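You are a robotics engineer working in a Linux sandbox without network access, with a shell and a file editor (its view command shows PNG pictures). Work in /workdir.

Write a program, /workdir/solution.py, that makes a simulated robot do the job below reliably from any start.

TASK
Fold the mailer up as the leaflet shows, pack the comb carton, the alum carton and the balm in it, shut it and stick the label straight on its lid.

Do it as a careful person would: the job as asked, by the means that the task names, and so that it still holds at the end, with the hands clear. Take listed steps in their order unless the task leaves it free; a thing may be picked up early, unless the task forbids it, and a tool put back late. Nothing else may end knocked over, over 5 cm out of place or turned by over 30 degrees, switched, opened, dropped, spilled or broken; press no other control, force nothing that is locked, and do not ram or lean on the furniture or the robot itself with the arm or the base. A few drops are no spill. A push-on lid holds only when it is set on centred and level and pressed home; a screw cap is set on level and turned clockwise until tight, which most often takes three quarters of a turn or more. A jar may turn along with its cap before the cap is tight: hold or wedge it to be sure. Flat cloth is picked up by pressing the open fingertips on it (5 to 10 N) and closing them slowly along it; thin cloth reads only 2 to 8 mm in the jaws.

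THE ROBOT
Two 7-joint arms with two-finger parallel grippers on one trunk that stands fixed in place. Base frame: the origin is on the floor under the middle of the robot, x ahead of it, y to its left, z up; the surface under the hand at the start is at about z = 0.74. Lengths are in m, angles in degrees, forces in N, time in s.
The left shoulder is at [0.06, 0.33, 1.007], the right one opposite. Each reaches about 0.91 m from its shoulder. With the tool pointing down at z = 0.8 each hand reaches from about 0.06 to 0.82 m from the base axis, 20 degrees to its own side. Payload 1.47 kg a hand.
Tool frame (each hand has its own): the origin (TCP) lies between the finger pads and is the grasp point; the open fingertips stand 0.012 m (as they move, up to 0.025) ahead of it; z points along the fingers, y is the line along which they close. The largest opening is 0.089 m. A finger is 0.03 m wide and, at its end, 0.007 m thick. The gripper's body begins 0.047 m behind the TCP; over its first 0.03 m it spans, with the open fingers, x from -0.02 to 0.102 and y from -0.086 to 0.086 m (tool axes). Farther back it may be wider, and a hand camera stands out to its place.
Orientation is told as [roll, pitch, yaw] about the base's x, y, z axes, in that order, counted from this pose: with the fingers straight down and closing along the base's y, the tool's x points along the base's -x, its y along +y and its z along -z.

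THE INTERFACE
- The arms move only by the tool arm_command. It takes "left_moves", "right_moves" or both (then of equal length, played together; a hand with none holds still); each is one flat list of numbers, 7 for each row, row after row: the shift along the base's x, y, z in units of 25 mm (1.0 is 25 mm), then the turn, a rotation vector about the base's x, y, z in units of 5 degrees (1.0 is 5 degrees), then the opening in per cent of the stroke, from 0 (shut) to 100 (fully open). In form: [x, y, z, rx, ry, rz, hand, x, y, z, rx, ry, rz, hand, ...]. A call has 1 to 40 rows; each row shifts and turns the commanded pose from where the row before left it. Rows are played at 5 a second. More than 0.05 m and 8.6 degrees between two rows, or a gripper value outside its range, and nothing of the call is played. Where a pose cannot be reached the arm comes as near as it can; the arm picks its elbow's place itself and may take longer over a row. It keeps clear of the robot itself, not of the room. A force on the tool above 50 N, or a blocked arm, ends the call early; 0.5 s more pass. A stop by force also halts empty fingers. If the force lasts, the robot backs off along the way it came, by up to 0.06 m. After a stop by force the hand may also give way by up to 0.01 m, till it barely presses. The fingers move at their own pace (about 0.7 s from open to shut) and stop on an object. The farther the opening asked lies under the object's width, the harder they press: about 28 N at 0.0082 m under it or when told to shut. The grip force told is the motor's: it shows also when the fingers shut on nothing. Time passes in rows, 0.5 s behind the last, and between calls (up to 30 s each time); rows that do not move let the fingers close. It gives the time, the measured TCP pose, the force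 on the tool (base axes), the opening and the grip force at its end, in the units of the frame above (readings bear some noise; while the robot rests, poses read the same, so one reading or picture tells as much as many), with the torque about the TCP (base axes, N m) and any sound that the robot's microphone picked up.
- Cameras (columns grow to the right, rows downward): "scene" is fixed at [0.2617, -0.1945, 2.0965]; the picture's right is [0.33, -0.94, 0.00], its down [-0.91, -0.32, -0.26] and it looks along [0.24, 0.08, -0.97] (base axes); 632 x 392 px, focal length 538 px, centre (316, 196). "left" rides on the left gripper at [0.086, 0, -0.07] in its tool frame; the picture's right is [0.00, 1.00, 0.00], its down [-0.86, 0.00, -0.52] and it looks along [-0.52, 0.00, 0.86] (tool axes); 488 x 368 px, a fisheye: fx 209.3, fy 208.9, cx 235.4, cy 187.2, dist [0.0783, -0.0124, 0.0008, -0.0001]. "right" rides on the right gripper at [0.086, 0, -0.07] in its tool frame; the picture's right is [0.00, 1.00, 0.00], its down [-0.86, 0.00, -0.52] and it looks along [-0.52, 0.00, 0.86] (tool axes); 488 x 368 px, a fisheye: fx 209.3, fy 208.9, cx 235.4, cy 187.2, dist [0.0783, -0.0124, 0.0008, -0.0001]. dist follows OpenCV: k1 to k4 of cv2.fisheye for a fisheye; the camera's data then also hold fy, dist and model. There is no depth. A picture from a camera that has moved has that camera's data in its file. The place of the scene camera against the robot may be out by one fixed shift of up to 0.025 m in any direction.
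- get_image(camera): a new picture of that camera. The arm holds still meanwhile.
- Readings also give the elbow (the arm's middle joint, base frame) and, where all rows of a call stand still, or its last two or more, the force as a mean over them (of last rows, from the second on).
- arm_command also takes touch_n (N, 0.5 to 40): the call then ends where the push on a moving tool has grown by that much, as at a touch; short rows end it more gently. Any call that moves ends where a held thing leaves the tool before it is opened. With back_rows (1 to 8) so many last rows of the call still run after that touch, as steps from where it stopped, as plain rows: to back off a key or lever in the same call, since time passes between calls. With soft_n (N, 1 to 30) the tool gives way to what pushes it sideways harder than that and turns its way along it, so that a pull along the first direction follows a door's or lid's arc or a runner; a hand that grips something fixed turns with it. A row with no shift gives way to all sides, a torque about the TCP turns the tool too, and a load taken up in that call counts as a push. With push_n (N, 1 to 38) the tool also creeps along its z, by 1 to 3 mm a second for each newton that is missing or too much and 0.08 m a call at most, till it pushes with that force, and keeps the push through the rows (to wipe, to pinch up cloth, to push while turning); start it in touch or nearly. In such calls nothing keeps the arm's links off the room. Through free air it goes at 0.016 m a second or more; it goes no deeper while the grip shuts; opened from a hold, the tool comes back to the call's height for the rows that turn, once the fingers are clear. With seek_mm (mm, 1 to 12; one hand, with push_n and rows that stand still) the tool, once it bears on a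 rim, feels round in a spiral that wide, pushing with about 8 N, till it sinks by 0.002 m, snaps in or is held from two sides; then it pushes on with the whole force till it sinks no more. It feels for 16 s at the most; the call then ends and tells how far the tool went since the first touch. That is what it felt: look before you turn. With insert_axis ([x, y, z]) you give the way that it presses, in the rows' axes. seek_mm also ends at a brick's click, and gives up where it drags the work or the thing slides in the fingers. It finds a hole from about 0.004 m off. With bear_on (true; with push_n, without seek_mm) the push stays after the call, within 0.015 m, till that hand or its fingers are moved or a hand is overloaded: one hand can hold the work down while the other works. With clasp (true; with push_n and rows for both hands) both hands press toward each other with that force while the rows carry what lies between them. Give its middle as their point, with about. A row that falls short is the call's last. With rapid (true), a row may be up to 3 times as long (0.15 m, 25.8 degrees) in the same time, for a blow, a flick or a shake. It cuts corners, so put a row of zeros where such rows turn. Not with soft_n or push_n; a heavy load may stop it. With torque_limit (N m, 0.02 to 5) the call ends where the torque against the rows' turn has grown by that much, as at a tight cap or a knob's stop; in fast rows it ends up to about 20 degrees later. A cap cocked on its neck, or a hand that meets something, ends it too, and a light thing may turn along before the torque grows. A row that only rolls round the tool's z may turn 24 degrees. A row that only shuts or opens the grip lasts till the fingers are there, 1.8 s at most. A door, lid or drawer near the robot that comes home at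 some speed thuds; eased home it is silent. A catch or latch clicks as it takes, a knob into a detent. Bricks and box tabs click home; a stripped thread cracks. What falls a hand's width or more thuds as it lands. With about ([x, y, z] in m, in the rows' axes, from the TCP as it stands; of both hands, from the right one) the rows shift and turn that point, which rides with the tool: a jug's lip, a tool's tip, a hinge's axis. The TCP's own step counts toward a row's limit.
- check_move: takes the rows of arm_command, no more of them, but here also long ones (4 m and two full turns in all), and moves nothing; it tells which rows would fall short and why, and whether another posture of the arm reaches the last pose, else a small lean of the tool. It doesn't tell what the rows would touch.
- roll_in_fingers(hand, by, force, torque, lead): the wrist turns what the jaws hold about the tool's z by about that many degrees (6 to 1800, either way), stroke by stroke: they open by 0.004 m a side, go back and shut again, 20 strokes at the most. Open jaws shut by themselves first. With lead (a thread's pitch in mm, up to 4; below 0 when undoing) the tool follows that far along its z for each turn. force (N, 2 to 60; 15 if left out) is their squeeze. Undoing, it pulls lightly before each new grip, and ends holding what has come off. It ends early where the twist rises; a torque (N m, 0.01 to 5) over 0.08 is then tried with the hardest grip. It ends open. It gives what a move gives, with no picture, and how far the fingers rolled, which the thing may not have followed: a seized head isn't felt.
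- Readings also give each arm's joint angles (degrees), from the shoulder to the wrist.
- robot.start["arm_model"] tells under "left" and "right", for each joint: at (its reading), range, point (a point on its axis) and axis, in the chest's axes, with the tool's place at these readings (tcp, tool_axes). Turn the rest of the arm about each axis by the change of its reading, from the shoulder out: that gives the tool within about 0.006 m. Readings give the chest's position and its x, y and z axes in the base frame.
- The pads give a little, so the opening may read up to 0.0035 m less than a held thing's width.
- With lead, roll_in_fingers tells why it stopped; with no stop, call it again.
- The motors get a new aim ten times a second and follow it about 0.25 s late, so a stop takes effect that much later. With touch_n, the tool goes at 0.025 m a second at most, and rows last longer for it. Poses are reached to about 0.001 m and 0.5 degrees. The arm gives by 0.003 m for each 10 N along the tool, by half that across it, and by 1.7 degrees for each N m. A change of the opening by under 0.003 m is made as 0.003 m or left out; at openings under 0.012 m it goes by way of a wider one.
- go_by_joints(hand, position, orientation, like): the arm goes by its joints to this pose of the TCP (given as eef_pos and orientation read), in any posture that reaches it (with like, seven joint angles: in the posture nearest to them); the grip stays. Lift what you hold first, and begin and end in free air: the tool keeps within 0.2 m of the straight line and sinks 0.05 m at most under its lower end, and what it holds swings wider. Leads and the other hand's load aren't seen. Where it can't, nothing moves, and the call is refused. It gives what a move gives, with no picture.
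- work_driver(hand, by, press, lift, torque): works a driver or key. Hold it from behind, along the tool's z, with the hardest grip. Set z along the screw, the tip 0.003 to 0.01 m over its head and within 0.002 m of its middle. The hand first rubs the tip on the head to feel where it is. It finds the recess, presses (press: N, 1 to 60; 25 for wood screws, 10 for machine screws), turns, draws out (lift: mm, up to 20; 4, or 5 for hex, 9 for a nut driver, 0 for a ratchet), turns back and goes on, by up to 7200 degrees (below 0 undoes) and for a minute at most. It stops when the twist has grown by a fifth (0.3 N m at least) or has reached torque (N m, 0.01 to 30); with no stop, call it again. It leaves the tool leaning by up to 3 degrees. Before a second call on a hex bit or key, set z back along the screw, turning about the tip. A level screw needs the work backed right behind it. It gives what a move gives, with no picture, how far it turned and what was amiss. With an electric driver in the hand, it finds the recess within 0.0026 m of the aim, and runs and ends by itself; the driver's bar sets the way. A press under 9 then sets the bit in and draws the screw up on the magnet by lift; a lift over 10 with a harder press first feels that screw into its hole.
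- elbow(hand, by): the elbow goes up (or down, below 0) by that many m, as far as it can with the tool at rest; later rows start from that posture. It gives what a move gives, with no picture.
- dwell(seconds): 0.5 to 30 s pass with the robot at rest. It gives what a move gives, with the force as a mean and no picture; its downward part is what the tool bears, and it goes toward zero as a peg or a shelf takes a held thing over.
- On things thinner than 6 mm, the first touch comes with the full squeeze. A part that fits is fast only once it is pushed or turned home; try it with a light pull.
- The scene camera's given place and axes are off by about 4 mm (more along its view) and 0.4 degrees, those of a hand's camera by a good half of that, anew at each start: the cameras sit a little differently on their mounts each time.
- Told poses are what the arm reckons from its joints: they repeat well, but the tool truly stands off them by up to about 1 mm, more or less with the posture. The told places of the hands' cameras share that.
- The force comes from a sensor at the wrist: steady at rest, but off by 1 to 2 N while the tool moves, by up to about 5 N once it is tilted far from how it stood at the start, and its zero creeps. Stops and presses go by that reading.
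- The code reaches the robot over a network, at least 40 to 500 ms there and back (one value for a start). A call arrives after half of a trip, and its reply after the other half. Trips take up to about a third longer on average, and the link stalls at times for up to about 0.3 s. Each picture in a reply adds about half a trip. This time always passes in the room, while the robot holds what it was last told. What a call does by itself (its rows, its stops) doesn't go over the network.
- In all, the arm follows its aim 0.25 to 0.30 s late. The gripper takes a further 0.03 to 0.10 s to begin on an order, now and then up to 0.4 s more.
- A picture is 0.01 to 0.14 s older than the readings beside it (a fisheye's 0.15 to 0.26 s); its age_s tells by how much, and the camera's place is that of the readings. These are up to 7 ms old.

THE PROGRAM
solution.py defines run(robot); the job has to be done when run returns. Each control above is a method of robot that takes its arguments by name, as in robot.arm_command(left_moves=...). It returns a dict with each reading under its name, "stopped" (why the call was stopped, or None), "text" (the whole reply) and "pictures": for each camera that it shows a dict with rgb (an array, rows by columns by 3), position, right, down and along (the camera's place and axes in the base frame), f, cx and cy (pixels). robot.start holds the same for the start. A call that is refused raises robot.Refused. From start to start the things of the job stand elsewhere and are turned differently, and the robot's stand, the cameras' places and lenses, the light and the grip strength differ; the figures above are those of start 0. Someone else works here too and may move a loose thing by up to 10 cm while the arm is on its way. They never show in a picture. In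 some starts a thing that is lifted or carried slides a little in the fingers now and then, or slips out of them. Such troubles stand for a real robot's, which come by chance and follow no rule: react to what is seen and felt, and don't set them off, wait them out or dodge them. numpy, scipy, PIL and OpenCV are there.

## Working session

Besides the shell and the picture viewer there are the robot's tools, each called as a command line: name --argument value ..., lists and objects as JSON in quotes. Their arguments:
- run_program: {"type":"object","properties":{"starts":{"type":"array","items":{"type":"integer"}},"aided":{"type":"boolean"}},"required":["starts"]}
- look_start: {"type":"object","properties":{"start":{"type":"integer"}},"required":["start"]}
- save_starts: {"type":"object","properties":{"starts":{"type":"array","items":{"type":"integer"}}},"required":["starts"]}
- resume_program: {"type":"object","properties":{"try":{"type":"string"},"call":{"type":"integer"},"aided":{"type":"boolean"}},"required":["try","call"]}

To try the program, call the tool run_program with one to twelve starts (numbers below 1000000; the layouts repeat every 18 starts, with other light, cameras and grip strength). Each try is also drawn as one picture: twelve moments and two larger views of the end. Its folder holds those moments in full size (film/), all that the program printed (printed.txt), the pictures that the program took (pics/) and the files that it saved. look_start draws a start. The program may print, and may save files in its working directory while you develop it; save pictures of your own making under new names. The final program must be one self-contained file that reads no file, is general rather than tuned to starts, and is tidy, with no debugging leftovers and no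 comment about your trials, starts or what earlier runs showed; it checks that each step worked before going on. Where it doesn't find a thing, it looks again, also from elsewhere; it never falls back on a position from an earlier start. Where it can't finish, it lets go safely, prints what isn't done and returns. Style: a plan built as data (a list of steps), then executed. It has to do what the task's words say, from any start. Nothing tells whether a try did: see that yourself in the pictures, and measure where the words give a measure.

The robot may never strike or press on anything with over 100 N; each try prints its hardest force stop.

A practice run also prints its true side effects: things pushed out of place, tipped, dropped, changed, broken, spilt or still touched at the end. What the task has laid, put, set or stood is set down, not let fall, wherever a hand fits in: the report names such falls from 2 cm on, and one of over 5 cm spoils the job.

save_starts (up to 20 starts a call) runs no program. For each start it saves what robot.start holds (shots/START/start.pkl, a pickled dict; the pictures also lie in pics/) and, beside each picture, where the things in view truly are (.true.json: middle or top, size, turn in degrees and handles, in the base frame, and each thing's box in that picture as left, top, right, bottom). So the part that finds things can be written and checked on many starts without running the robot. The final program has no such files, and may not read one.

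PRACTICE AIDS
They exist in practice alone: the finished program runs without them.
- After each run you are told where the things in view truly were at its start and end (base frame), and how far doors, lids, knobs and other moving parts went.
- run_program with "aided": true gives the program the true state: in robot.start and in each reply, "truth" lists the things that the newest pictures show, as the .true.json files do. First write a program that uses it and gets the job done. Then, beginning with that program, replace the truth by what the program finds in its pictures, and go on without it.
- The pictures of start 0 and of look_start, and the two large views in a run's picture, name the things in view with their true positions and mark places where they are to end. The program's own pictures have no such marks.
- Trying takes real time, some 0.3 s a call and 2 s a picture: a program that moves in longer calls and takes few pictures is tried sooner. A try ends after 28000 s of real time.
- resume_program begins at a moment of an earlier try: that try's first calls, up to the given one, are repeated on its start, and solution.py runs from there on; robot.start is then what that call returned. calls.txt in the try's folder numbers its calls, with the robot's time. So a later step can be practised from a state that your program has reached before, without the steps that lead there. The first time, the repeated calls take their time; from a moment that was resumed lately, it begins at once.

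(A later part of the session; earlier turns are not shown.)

run_program --starts '[0,3,2,11,15,9]' --aided true

```text
start 0: the program ran to its end; ended at 356 s after 239 calls; force stops 0; side effects: none; picture: runs/060_start0/film.png
truly, at the start (base frame, m): mailer middle [0.483, -0.081, 0.741], turned -95.0 degrees; comb carton middle [0.646, 0.135, 0.748], turned -134.0 degrees; mailer inside top [0.487, -0.081, 0.743], turned -95.0 degrees; alum carton middle [0.547, 0.182, 0.748], turned 24.0 degrees; balm middle [0.675, 0.326, 0.748], turned 46.0 degrees; label middle [0.636, -0.384, 0.815], turned -57.0 degrees; mailer right lid wing middle [0.623, -0.189, 0.741], turned to 0.0 degrees (shut 90.0, open 0.0); mailer right back ear middle [0.548, -0.186, 0.741], turned to 0.0 degrees (shut 90.0, open 0.0); mailer right outer wall middle [0.473, -0.196, 0.741], turned to -0.0 degrees (shut 90.0, open 0.0); mailer lid middle [0.633, -0.094, 0.741], turned to -0.0 degrees (shut 90.0, open 0.0); label feeder middle [0.687, -0.351, 0.777], turned -57.0 degrees; mailer back wall middle [0.559, -0.088, 0.741], turned to -0.0 degrees (shut 90.0, open 0.0); mailer right wall top middle [0.469, -0.232, 0.741], turned to -0.0 degrees (shut 90.0, open 0.0); mailer right inner wall middle [0.466, -0.267, 0.741], turned to -0.0 degrees (shut 90.0, open 0.0); mailer tuck flap middle [0.703, -0.101, 0.741], turned to -0.0 degrees (shut 90.0, open 0.0); mailer right front ear middle [0.4, -0.172, 0.741], turned to -0.0 degrees (shut 90.0, open 0.0)
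truly, at the end (base frame, m): mailer middle [0.45, -0.002, 0.741], turned -94.0 degrees; comb carton middle [0.557, 0.301, 0.748], turned -135.0 degrees; mailer inside top [0.454, -0.002, 0.743], turned -94.0 degrees; alum carton middle [0.455, 0.362, 0.748], turned 24.0 degrees; balm middle [0.675, 0.326, 0.748], turned 46.0 degrees; label middle [0.636, -0.384, 0.815], turned -57.0 degrees; mailer right inner wall middle [0.438, -0.188, 0.742], turned to 0.1 degrees (shut 90.0, open 0.0); mailer left inner wall middle [0.461, 0.185, 0.742], turned to -0.0 degrees (shut 90.0, open 0.0); mailer right wall top middle [0.441, -0.153, 0.742], turned to -0.1 degrees (shut 90.0, open 0.0); mailer left wall top middle [0.459, 0.15, 0.742], turned to -0.0 degrees (shut 90.0, open 0.0); mailer right outer wall middle [0.443, -0.117, 0.742], turned to 0.0 degrees (shut 90.0, open 0.0); mailer left outer wall middle [0.457, 0.114, 0.742], turned to 0.0 degrees (shut 90.0, open 0.0); mailer left front ear middle [0.382, 0.102, 0.742], turned to 0.1 degrees (shut 90.0, open 0.0); mailer right front ear middle [0.37, -0.095, 0.742], turned to 0.0 degrees (shut 90.0, open 0.0); mailer right back ear middle [0.518, -0.105, 0.742], turned to 0.1 degrees (shut 90.0, open 0.0); mailer left back ear middle [0.53, 0.092, 0.742], turned to 0.1 degrees (shut 90.0, open 0.0)
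truly, parts that move: mailer right lid wing turns from 90 (shut) to 0 (open) degrees: 0 at the start, 0 to 1.1 on the way, 1.1 at the end; mailer right back ear turns from 90 (shut) to 0 (open) degrees: 0 at the start, 0 to 0.1 on the way, 0.1 at the end; mailer right outer wall turns from 90 (shut) to 0 (open) degrees: -0 at the start, -0 to 0.1 on the way, 0 at the end; mailer lid turns from 90 (shut) to 0 (open) degrees: -0 at the start, -0 to 0.8 on the way, 0.6 at the end; mailer back wall turns from 90 (shut) to 0 (open) degrees: -0 at the start, -0 to 0.1 on the way, -0 at the end; mailer right wall top turns from 90 (shut) to 0 (open) degrees: -0 at the start, -0.2 to -0 on the way, -0.1 at the end; mailer right inner wall turns from 90 (shut) to 0 (open) degrees: -0 at the start, -0 to 0.2 on the way, 0.1 at the end; mailer tuck flap turns from 90 (shut) to 0 (open) degrees: -0 at the start, -0 to -0 on the way, 0 at the end

start 3: the program ran to its end; ended at 331 s after 215 calls; force stops 0; side effects: none; picture: runs/060_start3/film.png
truly, at the start (base frame, m): mailer middle [0.441, 0.086, 0.741], turned 113.0 degrees; comb carton middle [0.573, 0.385, 0.748], turned 21.0 degrees; mailer inside top [0.438, 0.084, 0.743], turned 113.0 degrees; alum carton middle [0.269, 0.343, 0.748], turned 99.0 degrees; balm middle [0.262, 0.252, 0.748], turned 41.0 degrees; label middle [0.348, -0.236, 0.815], turned -127.0 degrees; mailer left outer wall middle [0.487, -0.021, 0.741], turned to -0.0 degrees (shut 90.0, open 0.0); mailer left wall top middle [0.501, -0.054, 0.741], turned to -0.0 degrees (shut 90.0, open 0.0); mailer left back ear middle [0.411, -0.034, 0.741], turned to 0.0 degrees (shut 90.0, open 0.0); mailer left inner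 wall middle [0.514, -0.086, 0.741], turned to -0.0 degrees (shut 90.0, open 0.0); mailer left front ear middle [0.548, 0.024, 0.741], turned to -0.0 degrees (shut 90.0, open 0.0); mailer left lid wing middle [0.341, -0.06, 0.741], turned to 0.0 degrees (shut 90.0, open 0.0); mailer back wall middle [0.371, 0.056, 0.741], turned to -0.0 degrees (shut 90.0, open 0.0); mailer front wall middle [0.511, 0.115, 0.741], turned to -0.0 degrees (shut 90.0, open 0.0); mailer lid middle [0.303, 0.027, 0.741], turned to -0.0 degrees (shut 90.0, open 0.0); label feeder middle [0.397, -0.273, 0.777], turned -127.0 degrees
truly, at the end (base frame, m): mailer middle [0.301, 0.058, 0.741], turned -90.0 degrees; comb carton middle [0.573, 0.385, 0.748], turned 21.0 degrees; mailer inside top [0.305, 0.057, 0.743], turned -90.0 degrees; alum carton middle [0.369, 0.38, 0.748], turned 99.0 degrees; balm middle [0.457, 0.359, 0.748], turned 41.0 degrees; label middle [0.348, -0.236, 0.815], turned -127.0 degrees; label feeder middle [0.397, -0.273, 0.777], turned -127.0 degrees; mailer left inner wall middle [0.302, 0.244, 0.742], turned to 0.0 degrees (shut 90.0, open 0.0); mailer left back ear middle [0.376, 0.156, 0.742], turned to 0.1 degrees (shut 90.0, open 0.0); mailer right inner wall middle [0.3, -0.129, 0.742], turned to -0.0 degrees (shut 90.0, open 0.0); mailer right back ear middle [0.375, -0.042, 0.742], turned to 0.0 degrees (shut 90.0, open 0.0); mailer left wall top middle [0.302, 0.209, 0.742], turned to -0.0 degrees (shut 90.0, open 0.0); mailer right wall top middle [0.3, -0.094, 0.742], turned to -0.0 degrees (shut 90.0, open 0.0); mailer right lid wing middle [0.45, -0.039, 0.742], turned to 1.2 degrees (shut 90.0, open 0.0); mailer left lid wing middle [0.451, 0.152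, 0.742], turned to 0.1 degrees (shut 90.0, open 0.0); mailer left outer wall middle [0.302, 0.174, 0.742], turned to 0.0 degrees (shut 90.0, open 0.0)
truly, parts that move: mailer left outer wall turns from 90 (shut) to 0 (open) degrees: -0 at the start, -0 to 0.1 on the way, 0 at the end; mailer left wall top turns from 90 (shut) to 0 (open) degrees: -0 at the start, -0 to -0 on the way, -0 at the end; mailer left back ear turns from 90 (shut) to 0 (open) degrees: 0 at the start, 0 to 0.1 on the way, 0.1 at the end; mailer left inner wall turns from 90 (shut) to 0 (open) degrees: -0 at the start, -0 to 0.1 on the way, 0 at the end; mailer left front ear turns from 90 (shut) to 0 (open) degrees: -0 at the start, -0 to 0.1 on the way, 0.1 at the end; mailer left lid wing turns from 90 (shut) to 0 (open) degrees: 0 at the start, 0 to 0.1 on the way, 0.1 at the end; mailer back wall turns from 90 (shut) to 0 (open) degrees: -0 at the start, -0 to 0.1 on the way, -0 at the end; mailer front wall turns from 90 (shut) to 0 (open) degrees: -0 at the start, -0 to 0.3 on the way, 0.2 at the end

start 2: the program ran to its end; ended at 1408 s after 1025 calls; force stops 1, the hardest at 50 N; side effects: none; picture: runs/060_start2/film.png
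truly, at the start (base frame, m): mailer middle [0.313, 0.187, 0.741], turned -109.0 degrees; comb carton middle [0.529, 0.499, 0.748], turned 80.0 degrees; mailer inside top [0.316, 0.185, 0.743], turned -109.0 degrees; alum carton middle [0.324, 0.444, 0.748], turned -94.0 degrees; balm middle [0.474, 0.331, 0.748], turned -174.0 degrees; label middle [0.392, -0.269, 0.815], turned -78.0 degrees; mailer right back ear middle [0.351, 0.069, 0.741], turned to 0.0 degrees (shut 90.0, open 0.0); mailer right lid wing middle [0.423, 0.048, 0.741], turned to 0.0 degrees (shut 90.0, open 0.0); mailer back wall middle [0.385, 0.162, 0.741], turned to -0.0 degrees (shut 90.0, open 0.0); mailer lid middle [0.455, 0.138, 0.741], turned to -0.0 degrees (shut 90.0, open 0.0); mailer right outer wall middle [0.275, 0.077, 0.741], turned to -0.0 degrees (shut 90.0, open 0.0); mailer right wall top middle [0.263, 0.043, 0.741], turned to -0.0 degrees (shut 90.0, open 0.0); mailer right inner wall middle [0.252, 0.01, 0.741], turned to -0.0 degrees (shut 90.0, open 0.0); mailer tuck flap middle [0.522, 0.115, 0.741], turned to -0.0 degrees (shut 90.0, open 0.0); mailer left inner wall middle [0.373, 0.363, 0.741], turned to -0.0 degrees (shut 90.0, open 0.0); mailer right front ear middle [0.21, 0.117, 0.741], turned to -0.0 degrees (shut 90.0, open 0.0)
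truly, at the end (base frame, m): label middle [0.41, 0.075, 0.806], turned -97.0 degrees; mailer right wall top middle [0.401, 0.016, 0.807], turned to 83.8 degrees (shut 90.0, open 0.0); mailer left wall top middle [0.418, 0.176, 0.807], turned to 85.5 degrees (shut 90.0, open 0.0); mailer right outer wall middle [0.401, 0.013, 0.774], turned to 89.6 degrees (shut 90.0, open 0.0); mailer right inner wall middle [0.401, 0.02, 0.776], turned to 95.5 degrees (shut 90.0, open 0.0); mailer left outer wall middle [0.418, 0.179, 0.774], turned to 89.6 degrees (shut 90.0, open 0.0); mailer left inner wall middle [0.417, 0.172, 0.775], turned to 93.9 degrees (shut 90.0, open 0.0); mailer lid middle [0.41, 0.096, 0.805], turned to 91.5 degrees (shut 90.0, open 0.0); label feeder middle [0.458, -0.279, 0.777], turned -75.0 degrees; mailer front wall middle [0.366, 0.101, 0.774], turned to 89.3 degrees (shut 90.0, open 0.0); mailer back wall middle [0.452, 0.092, 0.774], turned to 91.0 degrees (shut 90.0, open 0.0)
truly, parts that move: mailer right back ear turns from 90 (shut) to 0 (open) degrees: 0 at the start, -1.3 to 90.1 on the way, 89.3 at the end; mailer right lid wing turns from 90 (shut) to 0 (open) degrees: 0 at the start, -1.2 to 172 on the way, 101.1 at the end; mailer back wall turns from 90 (shut) to 0 (open) degrees: -0 at the start, -2.1 to 91.2 on the way, 91 at the end; mailer lid turns from 90 (shut) to 0 (open) degrees: -0 at the start, -12.6 to 91.5 on the way, 91.5 at the end; mailer right outer wall turns from 90 (shut) to 0 (open) degrees: -0 at the start, -0 to 90.4 on the way, 89.6 at the end; mailer right wall top turns from 90 (shut) to 0 (open) degrees: -0 at the start, -0.1 to 99.6 on the way, 83.8 at the end; mailer right inner wall turns from 90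 (shut) to 0 (open) degrees: -0 at the start, -0 to 110 on the way, 95.5 at the end; mailer tuck flap turns from 90 (shut) to 0 (open) degrees: -0 at the start, -0.3 to 115 on the way, 88.1 at the end

start 11: the program ran to its end; ended at 297 s after 214 calls; force stops 0; side effects: none; picture: runs/060_start11/film.png
truly, at the start (base frame, m): mailer middle [0.451, 0.084, 0.741], turned -123.0 degrees; comb carton middle [0.667, 0.305, 0.748], turned -42.0 degrees; mailer inside top [0.454, 0.082, 0.743], turned -123.0 degrees; alum carton middle [0.35, 0.235, 0.748], turned -125.0 degrees; balm middle [0.452, 0.289, 0.748], turned 87.0 degrees; label middle [0.548, -0.282, 0.815], turned -63.0 degrees; mailer right back ear middle [0.459, -0.039, 0.741], turned to 0.0 degrees (shut 90.0, open 0.0); mailer right lid wing middle [0.524, -0.077, 0.741], turned to 0.0 degrees (shut 90.0, open 0.0); mailer right outer wall middle [0.387, -0.013, 0.741], turned to -0.0 degrees (shut 90.0, open 0.0); mailer right wall top middle [0.368, -0.043, 0.741], turned to -0.0 degrees (shut 90.0, open 0.0); mailer right inner wall middle [0.349, -0.072, 0.741], turned to -0.0 degrees (shut 90.0, open 0.0); mailer back wall middle [0.514, 0.043, 0.741], turned to -0.0 degrees (shut 90.0, open 0.0); mailer lid middle [0.577, 0.003, 0.741], turned to -0.0 degrees (shut 90.0, open 0.0); mailer left front ear middle [0.442, 0.208, 0.741], turned to -0.0 degrees (shut 90.0, open 0.0); mailer right front ear middle [0.335, 0.042, 0.741], turned to -0.0 degrees (shut 90.0, open 0.0); mailer left inner wall middle [0.552, 0.241, 0.741], turned to -0.0 degrees (shut 90.0, open 0.0)
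truly, at the end (base frame, m): mailer middle [0.431, 0.031, 0.741], turned -93.0 degrees; comb carton middle [0.667, 0.305, 0.748], turned -42.0 degrees; mailer inside top [0.435, 0.031, 0.743], turned -93.0 degrees; alum carton middle [0.391, 0.314, 0.748], turned -125.0 degrees; balm middle [0.485, 0.328, 0.748], turned 87.0 degrees; label middle [0.548, -0.282, 0.815], turned -63.0 degrees; mailer right inner wall middle [0.42, -0.155, 0.742], turned to -0.0 degrees (shut 90.0, open 0.0); mailer left inner wall middle [0.442, 0.218, 0.742], turned to -0.0 degrees (shut 90.0, open 0.0); mailer right wall top middle [0.422, -0.12, 0.742], turned to -0.0 degrees (shut 90.0, open 0.0); mailer left wall top middle [0.44, 0.183, 0.742], turned to -0.0 degrees (shut 90.0, open 0.0); mailer right outer wall middle [0.424, -0.084, 0.742], turned to 0.0 degrees (shut 90.0, open 0.0); mailer left outer wall middle [0.438, 0.147, 0.742], turned to 0.0 degrees (shut 90.0, open 0.0); mailer left front ear middle [0.363, 0.134, 0.742], turned to 0.0 degrees (shut 90.0, open 0.0); mailer right front ear middle [0.351, -0.063, 0.742], turned to 0.0 degrees (shut 90.0, open 0.0); mailer right back ear middle [0.499, -0.071, 0.742], turned to 0.1 degrees (shut 90.0, open 0.0); mailer left back ear middle [0.511, 0.126, 0.742], turned to 0.0 degrees (shut 90.0, open 0.0)
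truly, parts that move: mailer right back ear turns from 90 (shut) to 0 (open) degrees: 0 at the start, 0 to 0.1 on the way, 0.1 at the end; mailer right lid wing turns from 90 (shut) to 0 (open) degrees: 0 at the start, -0.1 to 1.2 on the way, 0.8 at the end; mailer right outer wall turns from 90 (shut) to 0 (open) degrees: -0 at the start, -0 to 0.1 on the way, 0 at the end; mailer right wall top turns from 90 (shut) to 0 (open) degrees: -0 at the start, -0 to -0 on the way, -0 at the end; mailer right inner wall turns from 90 (shut) to 0 (open) degrees: -0 at the start, -0 to -0 on the way, -0 at the end; mailer back wall turns from 90 (shut) to 0 (open) degrees: -0 at the start, -0 to 0.1 on the way, -0 at the end; mailer lid turns from 90 (shut) to 0 (open) degrees: -0 at the start, -0 to 0.9 on the way, 0.4 at the end; mailer left front ear turns from 90 (shut) to 0 (open) degrees: -0 at the start, -0 to -0 on the way, 0 at the end

start 15: the program ran to its end; ended at 294 s after 209 calls; force stops 0; side effects: none; picture: runs/060_start15/film.png
truly, at the start (base frame, m): mailer middle [0.506, -0.065, 0.741], turned -126.0 degrees; comb carton middle [0.653, 0.337, 0.748], turned 171.0 degrees; mailer inside top [0.509, -0.067, 0.743], turned -126.0 degrees; alum carton middle [0.57, 0.245, 0.748], turned -67.0 degrees; balm middle [0.426, 0.185, 0.748], turned 145.0 degrees; label middle [0.572, -0.361, 0.815], turned -52.0 degrees; mailer right wall top middle [0.416, -0.187, 0.741], turned to -0.0 degrees (shut 90.0, open 0.0); mailer right outer wall middle [0.437, -0.158, 0.741], turned to -0.0 degrees (shut 90.0, open 0.0); mailer right inner wall middle [0.396, -0.216, 0.741], turned to -0.0 degrees (shut 90.0, open 0.0); mailer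 right back ear middle [0.508, -0.188, 0.741], turned to 0.0 degrees (shut 90.0, open 0.0); mailer right front ear middle [0.388, -0.101, 0.741], turned to -0.0 degrees (shut 90.0, open 0.0); mailer right lid wing middle [0.57, -0.229, 0.741], turned to 0.0 degrees (shut 90.0, open 0.0); mailer back wall middle [0.567, -0.109, 0.741], turned to -0.0 degrees (shut 90.0, open 0.0); mailer front wall middle [0.445, -0.02, 0.741], turned to 0.0 degrees (shut 90.0, open 0.0); label feeder middle [0.62, -0.324, 0.777], turned -52.0 degrees; mailer left inner wall middle [0.616, 0.086, 0.741], turned to -0.0 degrees (shut 90.0, open 0.0)
truly, at the end (base frame, m): mailer middle [0.434, 0.001, 0.741], turned -92.0 degrees; comb carton middle [0.653, 0.337, 0.748], turned 171.0 degrees; mailer inside top [0.438, 0.001, 0.743], turned -92.0 degrees; alum carton middle [0.57, 0.245, 0.748], turned -67.0 degrees; balm middle [0.428, 0.273, 0.748], turned 145.0 degrees; label middle [0.572, -0.361, 0.815], turned -52.0 degrees; mailer right inner wall middle [0.428, -0.186, 0.742], turned to 0.1 degrees (shut 90.0, open 0.0); mailer left inner wall middle [0.441, 0.188, 0.742], turned to 0.0 degrees (shut 90.0, open 0.0); mailer right wall top middle [0.429, -0.151, 0.742], turned to -0.0 degrees (shut 90.0, open 0.0); mailer left wall top middle [0.439, 0.153, 0.742], turned to 0.0 degrees (shut 90.0, open 0.0); mailer right outer wall middle [0.43, -0.115, 0.742], turned to 0.0 degrees (shut 90.0, open 0.0); mailer left outer wall middle [0.438, 0.117, 0.742], turned to 0.1 degrees (shut 90.0, open 0.0); mailer left front ear middle [0.363, 0.102, 0.742], turned to 0.0 degrees (shut 90.0, open 0.0); mailer right front ear middle [0.356, -0.095, 0.742], turned to 0.0 degrees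 (shut 90.0, open 0.0); mailer right back ear middle [0.505, -0.1, 0.742], turned to 0.0 degrees (shut 90.0, open 0.0); mailer left back ear middle [0.512, 0.097, 0.742], turned to 0.0 degrees (shut 90.0, open 0.0)
truly, parts that move: mailer right wall top turns from 90 (shut) to 0 (open) degrees: -0 at the start, -0 to -0 on the way, -0 at the end; mailer right outer wall turns from 90 (shut) to 0 (open) degrees: -0 at the start, -0 to 0.1 on the way, 0 at the end; mailer right inner wall turns from 90 (shut) to 0 (open) degrees: -0 at the start, -0 to 0.1 on the way, 0.1 at the end; mailer right back ear turns from 90 (shut) to 0 (open) degrees: 0 at the start, 0 to 0 on the way, 0 at the end; mailer right front ear turns from 90 (shut) to 0 (open) degrees: -0 at the start, -0 to -0 on the way, 0 at the end; mailer right lid wing turns from 90 (shut) to 0 (open) degrees: 0 at the start, 0 to 1.2 on the way, 1.2 at the end; mailer back wall turns from 90 (shut) to 0 (open) degrees: -0 at the start, -0 to 0.1 on the way, -0 at the end; mailer front wall turns from 90 (shut) to 0 (open) degrees: 0 at the start, 0 to 0.1 on the way, 0.1 at the end

start 9: the program ran to its end; ended at 252 s after 200 calls; force stops 0; side effects: none; picture: runs/060_start9/film.png
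truly, at the start (base frame, m): mailer middle [0.326, 0.043, 0.741], turned -115.0 degrees; comb carton middle [0.576, 0.381, 0.748], turned 127.0 degrees; mailer inside top [0.329, 0.041, 0.743], turned -115.0 degrees; alum carton middle [0.448, 0.342, 0.748], turned -93.0 degrees; balm middle [0.363, 0.447, 0.748], turned 51.0 degrees; label middle [0.419, -0.225, 0.815], turned -103.0 degrees; mailer lid middle [0.462, -0.021, 0.741], turned to -0.0 degrees (shut 90.0, open 0.0); mailer left lid wing middle [0.501, 0.066, 0.741], turned to 0.0 degrees (shut 90.0, open 0.0); mailer tuck flap middle [0.526, -0.051, 0.741], turned to -0.0 degrees (shut 90.0, open 0.0); mailer back wall middle [0.395, 0.011, 0.741], turned to -0.0 degrees (shut 90.0, open 0.0); mailer left back ear middle [0.435, 0.101, 0.741], turned to 0.0 degrees (shut 90.0, open 0.0); mailer leaflet middle [0.741, 0.082, 0.873], turned -101.0 degrees; mailer right lid wing middle [0.42, -0.106, 0.741], turned to 0.0 degrees (shut 90.0, open 0.0); mailer right back ear middle [0.351, -0.078, 0.741], turned to 0.0 degrees (shut 90.0, open 0.0); mailer left outer wall middle [0.375, 0.148, 0.741], turned to -0.0 degrees (shut 90.0, open 0.0); label feeder middle [0.478, -0.239, 0.777], turned -103.0 degrees
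truly, at the end (base frame, m): mailer middle [0.297, 0.035, 0.741], turned -93.0 degrees; comb carton middle [0.576, 0.381, 0.748], turned 127.0 degrees; mailer inside top [0.301, 0.035, 0.743], turned -93.0 degrees; alum carton middle [0.449, 0.378, 0.748], turned -90.0 degrees; balm middle [0.363, 0.447, 0.748], turned 51.0 degrees; label middle [0.419, -0.225, 0.815], turned -103.0 degrees; label feeder middle [0.478, -0.239, 0.777], turned -103.0 degrees; mailer left inner wall middle [0.306, 0.222, 0.742], turned to 0.0 degrees (shut 90.0, open 0.0); mailer right back ear middle [0.367, -0.067, 0.742], turned to 0.0 degrees (shut 90.0, open 0.0); mailer right lid wing middle [0.442, -0.067, 0.742], turned to 1.0 degrees (shut 90.0, open 0.0); mailer left back ear middle [0.376, 0.13, 0.742], turned to 0.0 degrees (shut 90.0, open 0.0); mailer left wall top middle [0.305, 0.187, 0.742], turned to -0.0 degrees (shut 90.0, open 0.0); mailer right inner wall middle [0.288, -0.152, 0.742], turned to -0.0 degrees (shut 90.0, open 0.0); mailer left lid wing middle [0.451, 0.123, 0.742], turned to 0.0 degrees (shut 90.0, open 0.0); mailer right wall top middle [0.29, -0.117, 0.742], turned to 0.0 degrees (shut 90.0, open 0.0); mailer left outer wall middle [0.303, 0.151, 0.742], turned to 0.1 degrees (shut 90.0, open 0.0)
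truly, parts that move: mailer lid turns from 90 (shut) to 0 (open) degrees: -0 at the start, -0 to 0.8 on the way, 0.6 at the end; mailer left lid wing turns from 90 (shut) to 0 (open) degrees: 0 at the start, 0 to 0 on the way, 0 at the end; mailer tuck flap turns from 90 (shut) to 0 (open) degrees: -0 at the start, -0 to -0 on the way, 0 at the end; mailer back wall turns from 90 (shut) to 0 (open) degrees: -0 at the start, -0 to -0 on the way, -0 at the end; mailer left back ear turns from 90 (shut) to 0 (open) degrees: 0 at the start, 0 to 0 on the way, 0 at the end; mailer right lid wing turns from 90 (shut) to 0 (open) degrees: 0 at the start, -0.1 to 1.1 on the way, 1 at the end; mailer right back ear turns from 90 (shut) to 0 (open) degrees: 0 at the start, 0 to 0 on the way, 0 at the end; mailer left outer wall turns from 90 (shut) to 0 (open) degrees: -0 at the start, -0 to 0.1 on the way, 0.1 at the end
```

```bash
cd /workdir/dev; for d in ../runs/060*; do echo "# $d"; grep -v "held thing" $d/log.txt | grep "PRINT\|FAILED\|END\|wall \|steer \|aside\|Error\|stations" | cut -c1-200; done
```

```text
# ../runs/060_start0
  mounts [0.3,0.99,5.8,0.03,-0.26,0.34] [0.72,1.01,3.97,0.29,-0.19,0.28] stations [450,0] [535,0] [465,0]
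  aside comb carton [556,302]
  aside alum carton [452,362]
  steer 1 1 to [450,0,-90] via [507,-60,-93] got [453,-1,-91]
  NEED 145 the back wall stayed flat < <module>:74 run:1859 carry_out:1753 start_back_wall:1152
PRINT Trying to start the back wall's crease: the back wall stayed flat.
  NEED 186 the back wall stayed flat < <module>:74 run:1859 carry_out:1753 start_back_wall:1152
PRINT Trying to start the back wall's crease: the back wall stayed flat.
  NEED 227 the back wall stayed flat < <module>:74 run:1859 carry_out:1753 start_back_wall:1152
PRINT Trying to start the back wall's crease: the back wall stayed flat.
  239 <2 start_back_wall @114 [450,-1,-93] err [-0.1,1.2,0.8]
FAILED 2 start the back wall's crease
wall 16:58 17:09 cpu 42
# ../runs/060_start11
  mounts [-0.32,1.29,-2.73,0.42,0.05,-0.2] [-0.97,1.04,1.86,-0.02,-0.18,-0.08] stations [440,30] [470,10] [450,50]
  NEED 46 the fingers missed the alum carton < clear_the_way:1114 g:1837 set_aside:1446 pick_up:1419
PRINT Trying to lay the mailer square to the robot: the fingers missed the alum carton.
  aside balm [484,330]
  steer -1 -1 to [440,30,-90] via [445,58,-106] got [438,30,-91]
  NEED 119 the back wall stayed flat < <module>:74 run:1859 carry_out:1753 start_back_wall:1152
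PRINT Trying to start the back wall's crease: the back wall stayed flat.
  NEED 160 the back wall stayed flat < <module>:74 run:1859 carry_out:1753 start_back_wall:1152
PRINT Trying to start the back wall's crease: the back wall stayed flat.
  NEED 202 the back wall stayed flat < <module>:74 run:1859 carry_out:1753 start_back_wall:1152
PRINT Trying to start the back wall's crease: the back wall stayed flat.
  214 <2 start_back_wall @88 [431,33,-93] err [-0.2,2.4,-0.3]
FAILED 2 start the back wall's crease
wall 16:58 17:08 cpu 46
# ../runs/060_start15
  mounts [0.97,0.94,-0.85,-0.07,0.04,-0.24] [-2.41,0.24,-1.33,0.24,-0.08,-0.11] stations [440,0] [490,0] [465,0]
  aside balm [428,274]
  steer 1 1 to [440,0,-90] via [493,-32,-108] got [440,1,-90]
  NEED 114 the back wall stayed flat < <module>:74 run:1859 carry_out:1753 start_back_wall:1152
PRINT Trying to start the back wall's crease: the back wall stayed flat.
  NEED 155 the back wall stayed flat < <module>:74 run:1859 carry_out:1753 start_back_wall:1152
PRINT Trying to start the back wall's crease: the back wall stayed flat.
  NEED 197 the back wall stayed flat < <module>:74 run:1859 carry_out:1753 start_back_wall:1152
PRINT Trying to start the back wall's crease: the back wall stayed flat.
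  209 <2 start_back_wall @83 [435,1,-92] err [0.7,0.3,-0.1]
FAILED 2 start the back wall's crease
wall 16:58 17:08 cpu 46
# ../runs/060_start2
  mounts [-0.89,-0.4,2.07,-0.15,-0.32,0.2] [-0.74,1.63,-4.01,-0.08,-0.2,0.07] stations [440,0] [435,55] [395,90]
  aside alum carton [340,466]
  aside balm [496,354]
  steer -1 -1 to [440,0,-90] via [296,194,-99] got [422,-1,-95]
PRINT Trying to lay the mailer square to the robot: the mailer does not look as expected.
  steer -1 -1 to [440,0,-90] via [330,29,-90] got [427,2,-93]
  steer -1 -1 to [440,0,-90] via [334,41,-93] got [419,-3,-96]
  steer -1 -1 to [440,0,-90] via [329,18,-93] got [430,2,-93]
  NEED 227 the back wall stayed flat < <module>:74 run:1859 carry_out:1753 start_back_wall:1152
PRINT Trying to start the back wall's crease: the back wall stayed flat.
  269 <2 start_back_wall @196 [426,3,-95] err [0.1,-0.3,0.5]
  299 <3 fold_back_wall @269 [426,3,-94] err [1.0,-0.7,0.5]
PRINT Trying to make room for the front wall: stopped in row 28 (left hand): the force on the tool passed its limit at 50 N (the readings are from after the stop); the commanded pose is now the measur
PRINT Trying to make room for the front wall: the mailer has been moved.
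  steer -1 -1 to [435,55,-90] via [378,53,-96] got [432,52,-91]
  390 <5 start_front_wall @355 [445,55,-84] err [0.4,1.2,-0.0]
  418 <6 fold_front_wall @390 [449,56,-82] err [0.3,-0.2,0.4]
  steer 1 -1 to [395,90,-90] via [342,73,-86] got [391,90,-89]
  659 <14 stand_back_wall @644 [393,95,-88] err [0.5,0.2,0.8]
PRINT Trying to shut the lid: the lid sprang open.
PRINT Trying to shut the lid: the lid sprang open.
END 1025 t 1407 max err [18.4,29.7,6.9]
wall 16:59 17:50 cpu 159
# ../runs/060_start3
  mounts [-1.7,2.4,-3.6,0.13,-0.62,0.44] [0.82,1.32,-5.42,-0.07,-0.21,0.57] stations [305,50] [450,45] [405,75]
  aside alum carton [368,378]
  aside balm [456,358]
  steer -1 -1 to [305,50,270] via [353,108,113] got [307,54,-89]
  NEED 122 the back wall stayed flat < <module>:74 run:1859 carry_out:1753 start_back_wall:1152
PRINT Trying to start the back wall's crease: the back wall stayed flat.
  NEED 162 the back wall stayed flat < <module>:74 run:1859 carry_out:1753 start_back_wall:1152
PRINT Trying to start the back wall's crease: the back wall stayed flat.
  NEED 203 the back wall stayed flat < <module>:74 run:1859 carry_out:1753 start_back_wall:1152
PRINT Trying to start the back wall's crease: the back wall stayed flat.
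  215 <2 start_back_wall @92 [301,57,-90] err [0.0,-0.8,0.1]
FAILED 2 start the back wall's crease
wall 16:58 17:09 cpu 48
# ../runs/060_start9
  mounts [0.87,-0.1,-1.56,0.08,-0.35,0.14] [-2.66,1.94,3.52,0.07,-0.09,0.11] stations [310,30] [450,75] [405,100]
  aside alum carton [448,378]
  steer -1 -1 to [310,30,-90] via [318,36,-102] got [307,29,-91]
  NEED 106 the back wall stayed flat < <module>:74 run:1859 carry_out:1753 start_back_wall:1152
PRINT Trying to start the back wall's crease: the back wall stayed flat.
  NEED 148 the back wall stayed flat < <module>:74 run:1859 carry_out:1753 start_back_wall:1152
PRINT Trying to start the back wall's crease: the back wall stayed flat.
  NEED 188 the back wall stayed flat < <module>:74 run:1859 carry_out:1753 start_back_wall:1152
PRINT Trying to start the back wall's crease: the back wall stayed flat.
  200 <2 start_back_wall @76 [298,34,-93] err [1.2,-1.0,0.5]
FAILED 2 start the back wall's crease
wall 16:59 17:07 cpu 35
```

```bash
cd /workdir/dev; grep -v "held thing" ../runs/060_start15/log.txt | cut -c1-330 | tail -22; sed -n '95,116p' ../runs/060_start15/calls.txt | awk '{printf "%s %s %s; ",$1,$2,$4}'; echo; git -C /workdir log 2>/dev/null | head -2; ls old; grep -n -A28 "^def start_back_wall" old/src_ctx6/p7_fold.py
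```

```text
  steer 1 1 to [440,0,-90] via [493,-32,-108] got [440,1,-90]
  83 <1 bring_to @42 [440,0,-90] err [0.7,1.1,0.3]
  101 look 166/0 [439,0,-90] err [-1.0,2.0,-0.0]
  NEED 114 the back wall stayed flat < <module>:74 run:1859 carry_out:1753 start_back_wall:1152
     l [438,15,770] [1,-12,-90] F [0,1,2] w 0.0 q [34,20,4,131,21,22,109]
     r [475,-58,854] [2,0,70] F [0,0,0] w 50.0 q [32,14,0,119,2,48,141]
     ['taken']
PRINT Trying to start the back wall's crease: the back wall stayed flat.
  NEED 155 the back wall stayed flat < <module>:74 run:1859 carry_out:1753 start_back_wall:1152
     l [435,15,770] [1,-12,-91] F [-1,0,2] w 0.0 q [35,20,4,131,20,23,109]
     r [474,-59,856] [2,0,69] F [0,0,0] w 50.0 q [33,14,0,119,2,48,142]
     ['taken']
PRINT Trying to start the back wall's crease: the back wall stayed flat.
  184 look 169/0 [436,2,-92] err [-0.2,2.0,-0.8]
  NEED 197 the back wall stayed flat < <module>:74 run:1859 carry_out:1753 start_back_wall:1152
     l [435,16,770] [1,-12,-92] F [0,0,2] w 0.0 q [35,20,4,131,21,22,107]
     r [472,-58,857] [2,0,68] F [0,0,0] w 50.0 q [33,13,0,119,2,48,143]
     ['taken']
PRINT Trying to start the back wall's crease: the back wall stayed flat.
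  209 <2 start_back_wall @83 [435,1,-92] err [0.7,0.3,-0.1]
FAILED 2 start the back wall's crease
wall 16:58 17:08 cpu 46
95 144.3 arm_command; 96 145.4 arm_command; 97 147.6 go_by_joints; 98 148.8 arm_command; 99 150.0 dwell; 100 150.2 get_image; 101 150.4 get_image; 102 151.8 arm_command; 103 153.9 arm_command; 104 156.1 arm_command; 105 157.3 arm_command; 106 158.5 arm_command; 107 161.0 arm_command; 108 164.0 arm_command; 109 166.8 arm_command; 110 168.3 arm_command; 111 169.2 arm_command; 112 170.4 dwell; 113 170.6 get_image; 114 171.0 get_image; 115 173.5 arm_command; 116 174.5 arm_command; 
e1.py
e2.py
e3.py
e4.py
e5.py
e6.py
e7.py
f1.py
lib0.py
src_ctx6
src_ctx7
und.py
11:def start_back_wall(job):
12-    """Bend the lid up a little by the friction of a pad against the cut edge of its wing."""
13-    hand, crease = job.hands[RIGHT], Crease((0, FLOOR_V, CARD / 2), Y)
14-    spot, out = np.array([90, 180.6, 0]), heading(70.3)
15-    R = leaning(3, out, np.cross(out, Z))
16-    pad = (0, 25 * np.sign(R[:, 1] @ out), 0)
17-    beside = tips_at(spot + 8 * out + 2 * Z, R, 50, pad)
18-    if job.mailer.get("back", 0) > 9:
19-        return
20-    job.press_down(LEFT, -25, -2, 0, 25)
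21-    job.fly(RIGHT, job.box(beside.plus(45 * Z)))
22-    job.look()
23-    box, angles = job.box, (0, 10, 25, 42, 60)
24-    hand.go(box(beside))
25-    hand.push(6, -Z)
26-    for _ in range(4):
27-        hand.push(10, box.R @ -out)
28-        if hand.force @ box.R @ out > 7.5 and (box.local(hand.tips(pad)) - spot) @ out < 2:
29-            break
30-    for a, b in zip(angles, angles[1:]):
31-        rise = box.R @ (crease.swing(b, spot) - crease.swing(a, spot))
32-        hand.push(8, box.R @ rot(crease.axis, (a + b) / 2) @ -out, hand.aim.plus(rise), step=4)
33-    hand.ease_off(box.R @ (35 * out - 5 * Z))
34-    hand.shift(30 * Z)
35-    job.look("back")
36-    need(job.mailer["back"] > 9, "the back wall stayed flat")
37-
38-
39-def fold_back_wall(job):
```

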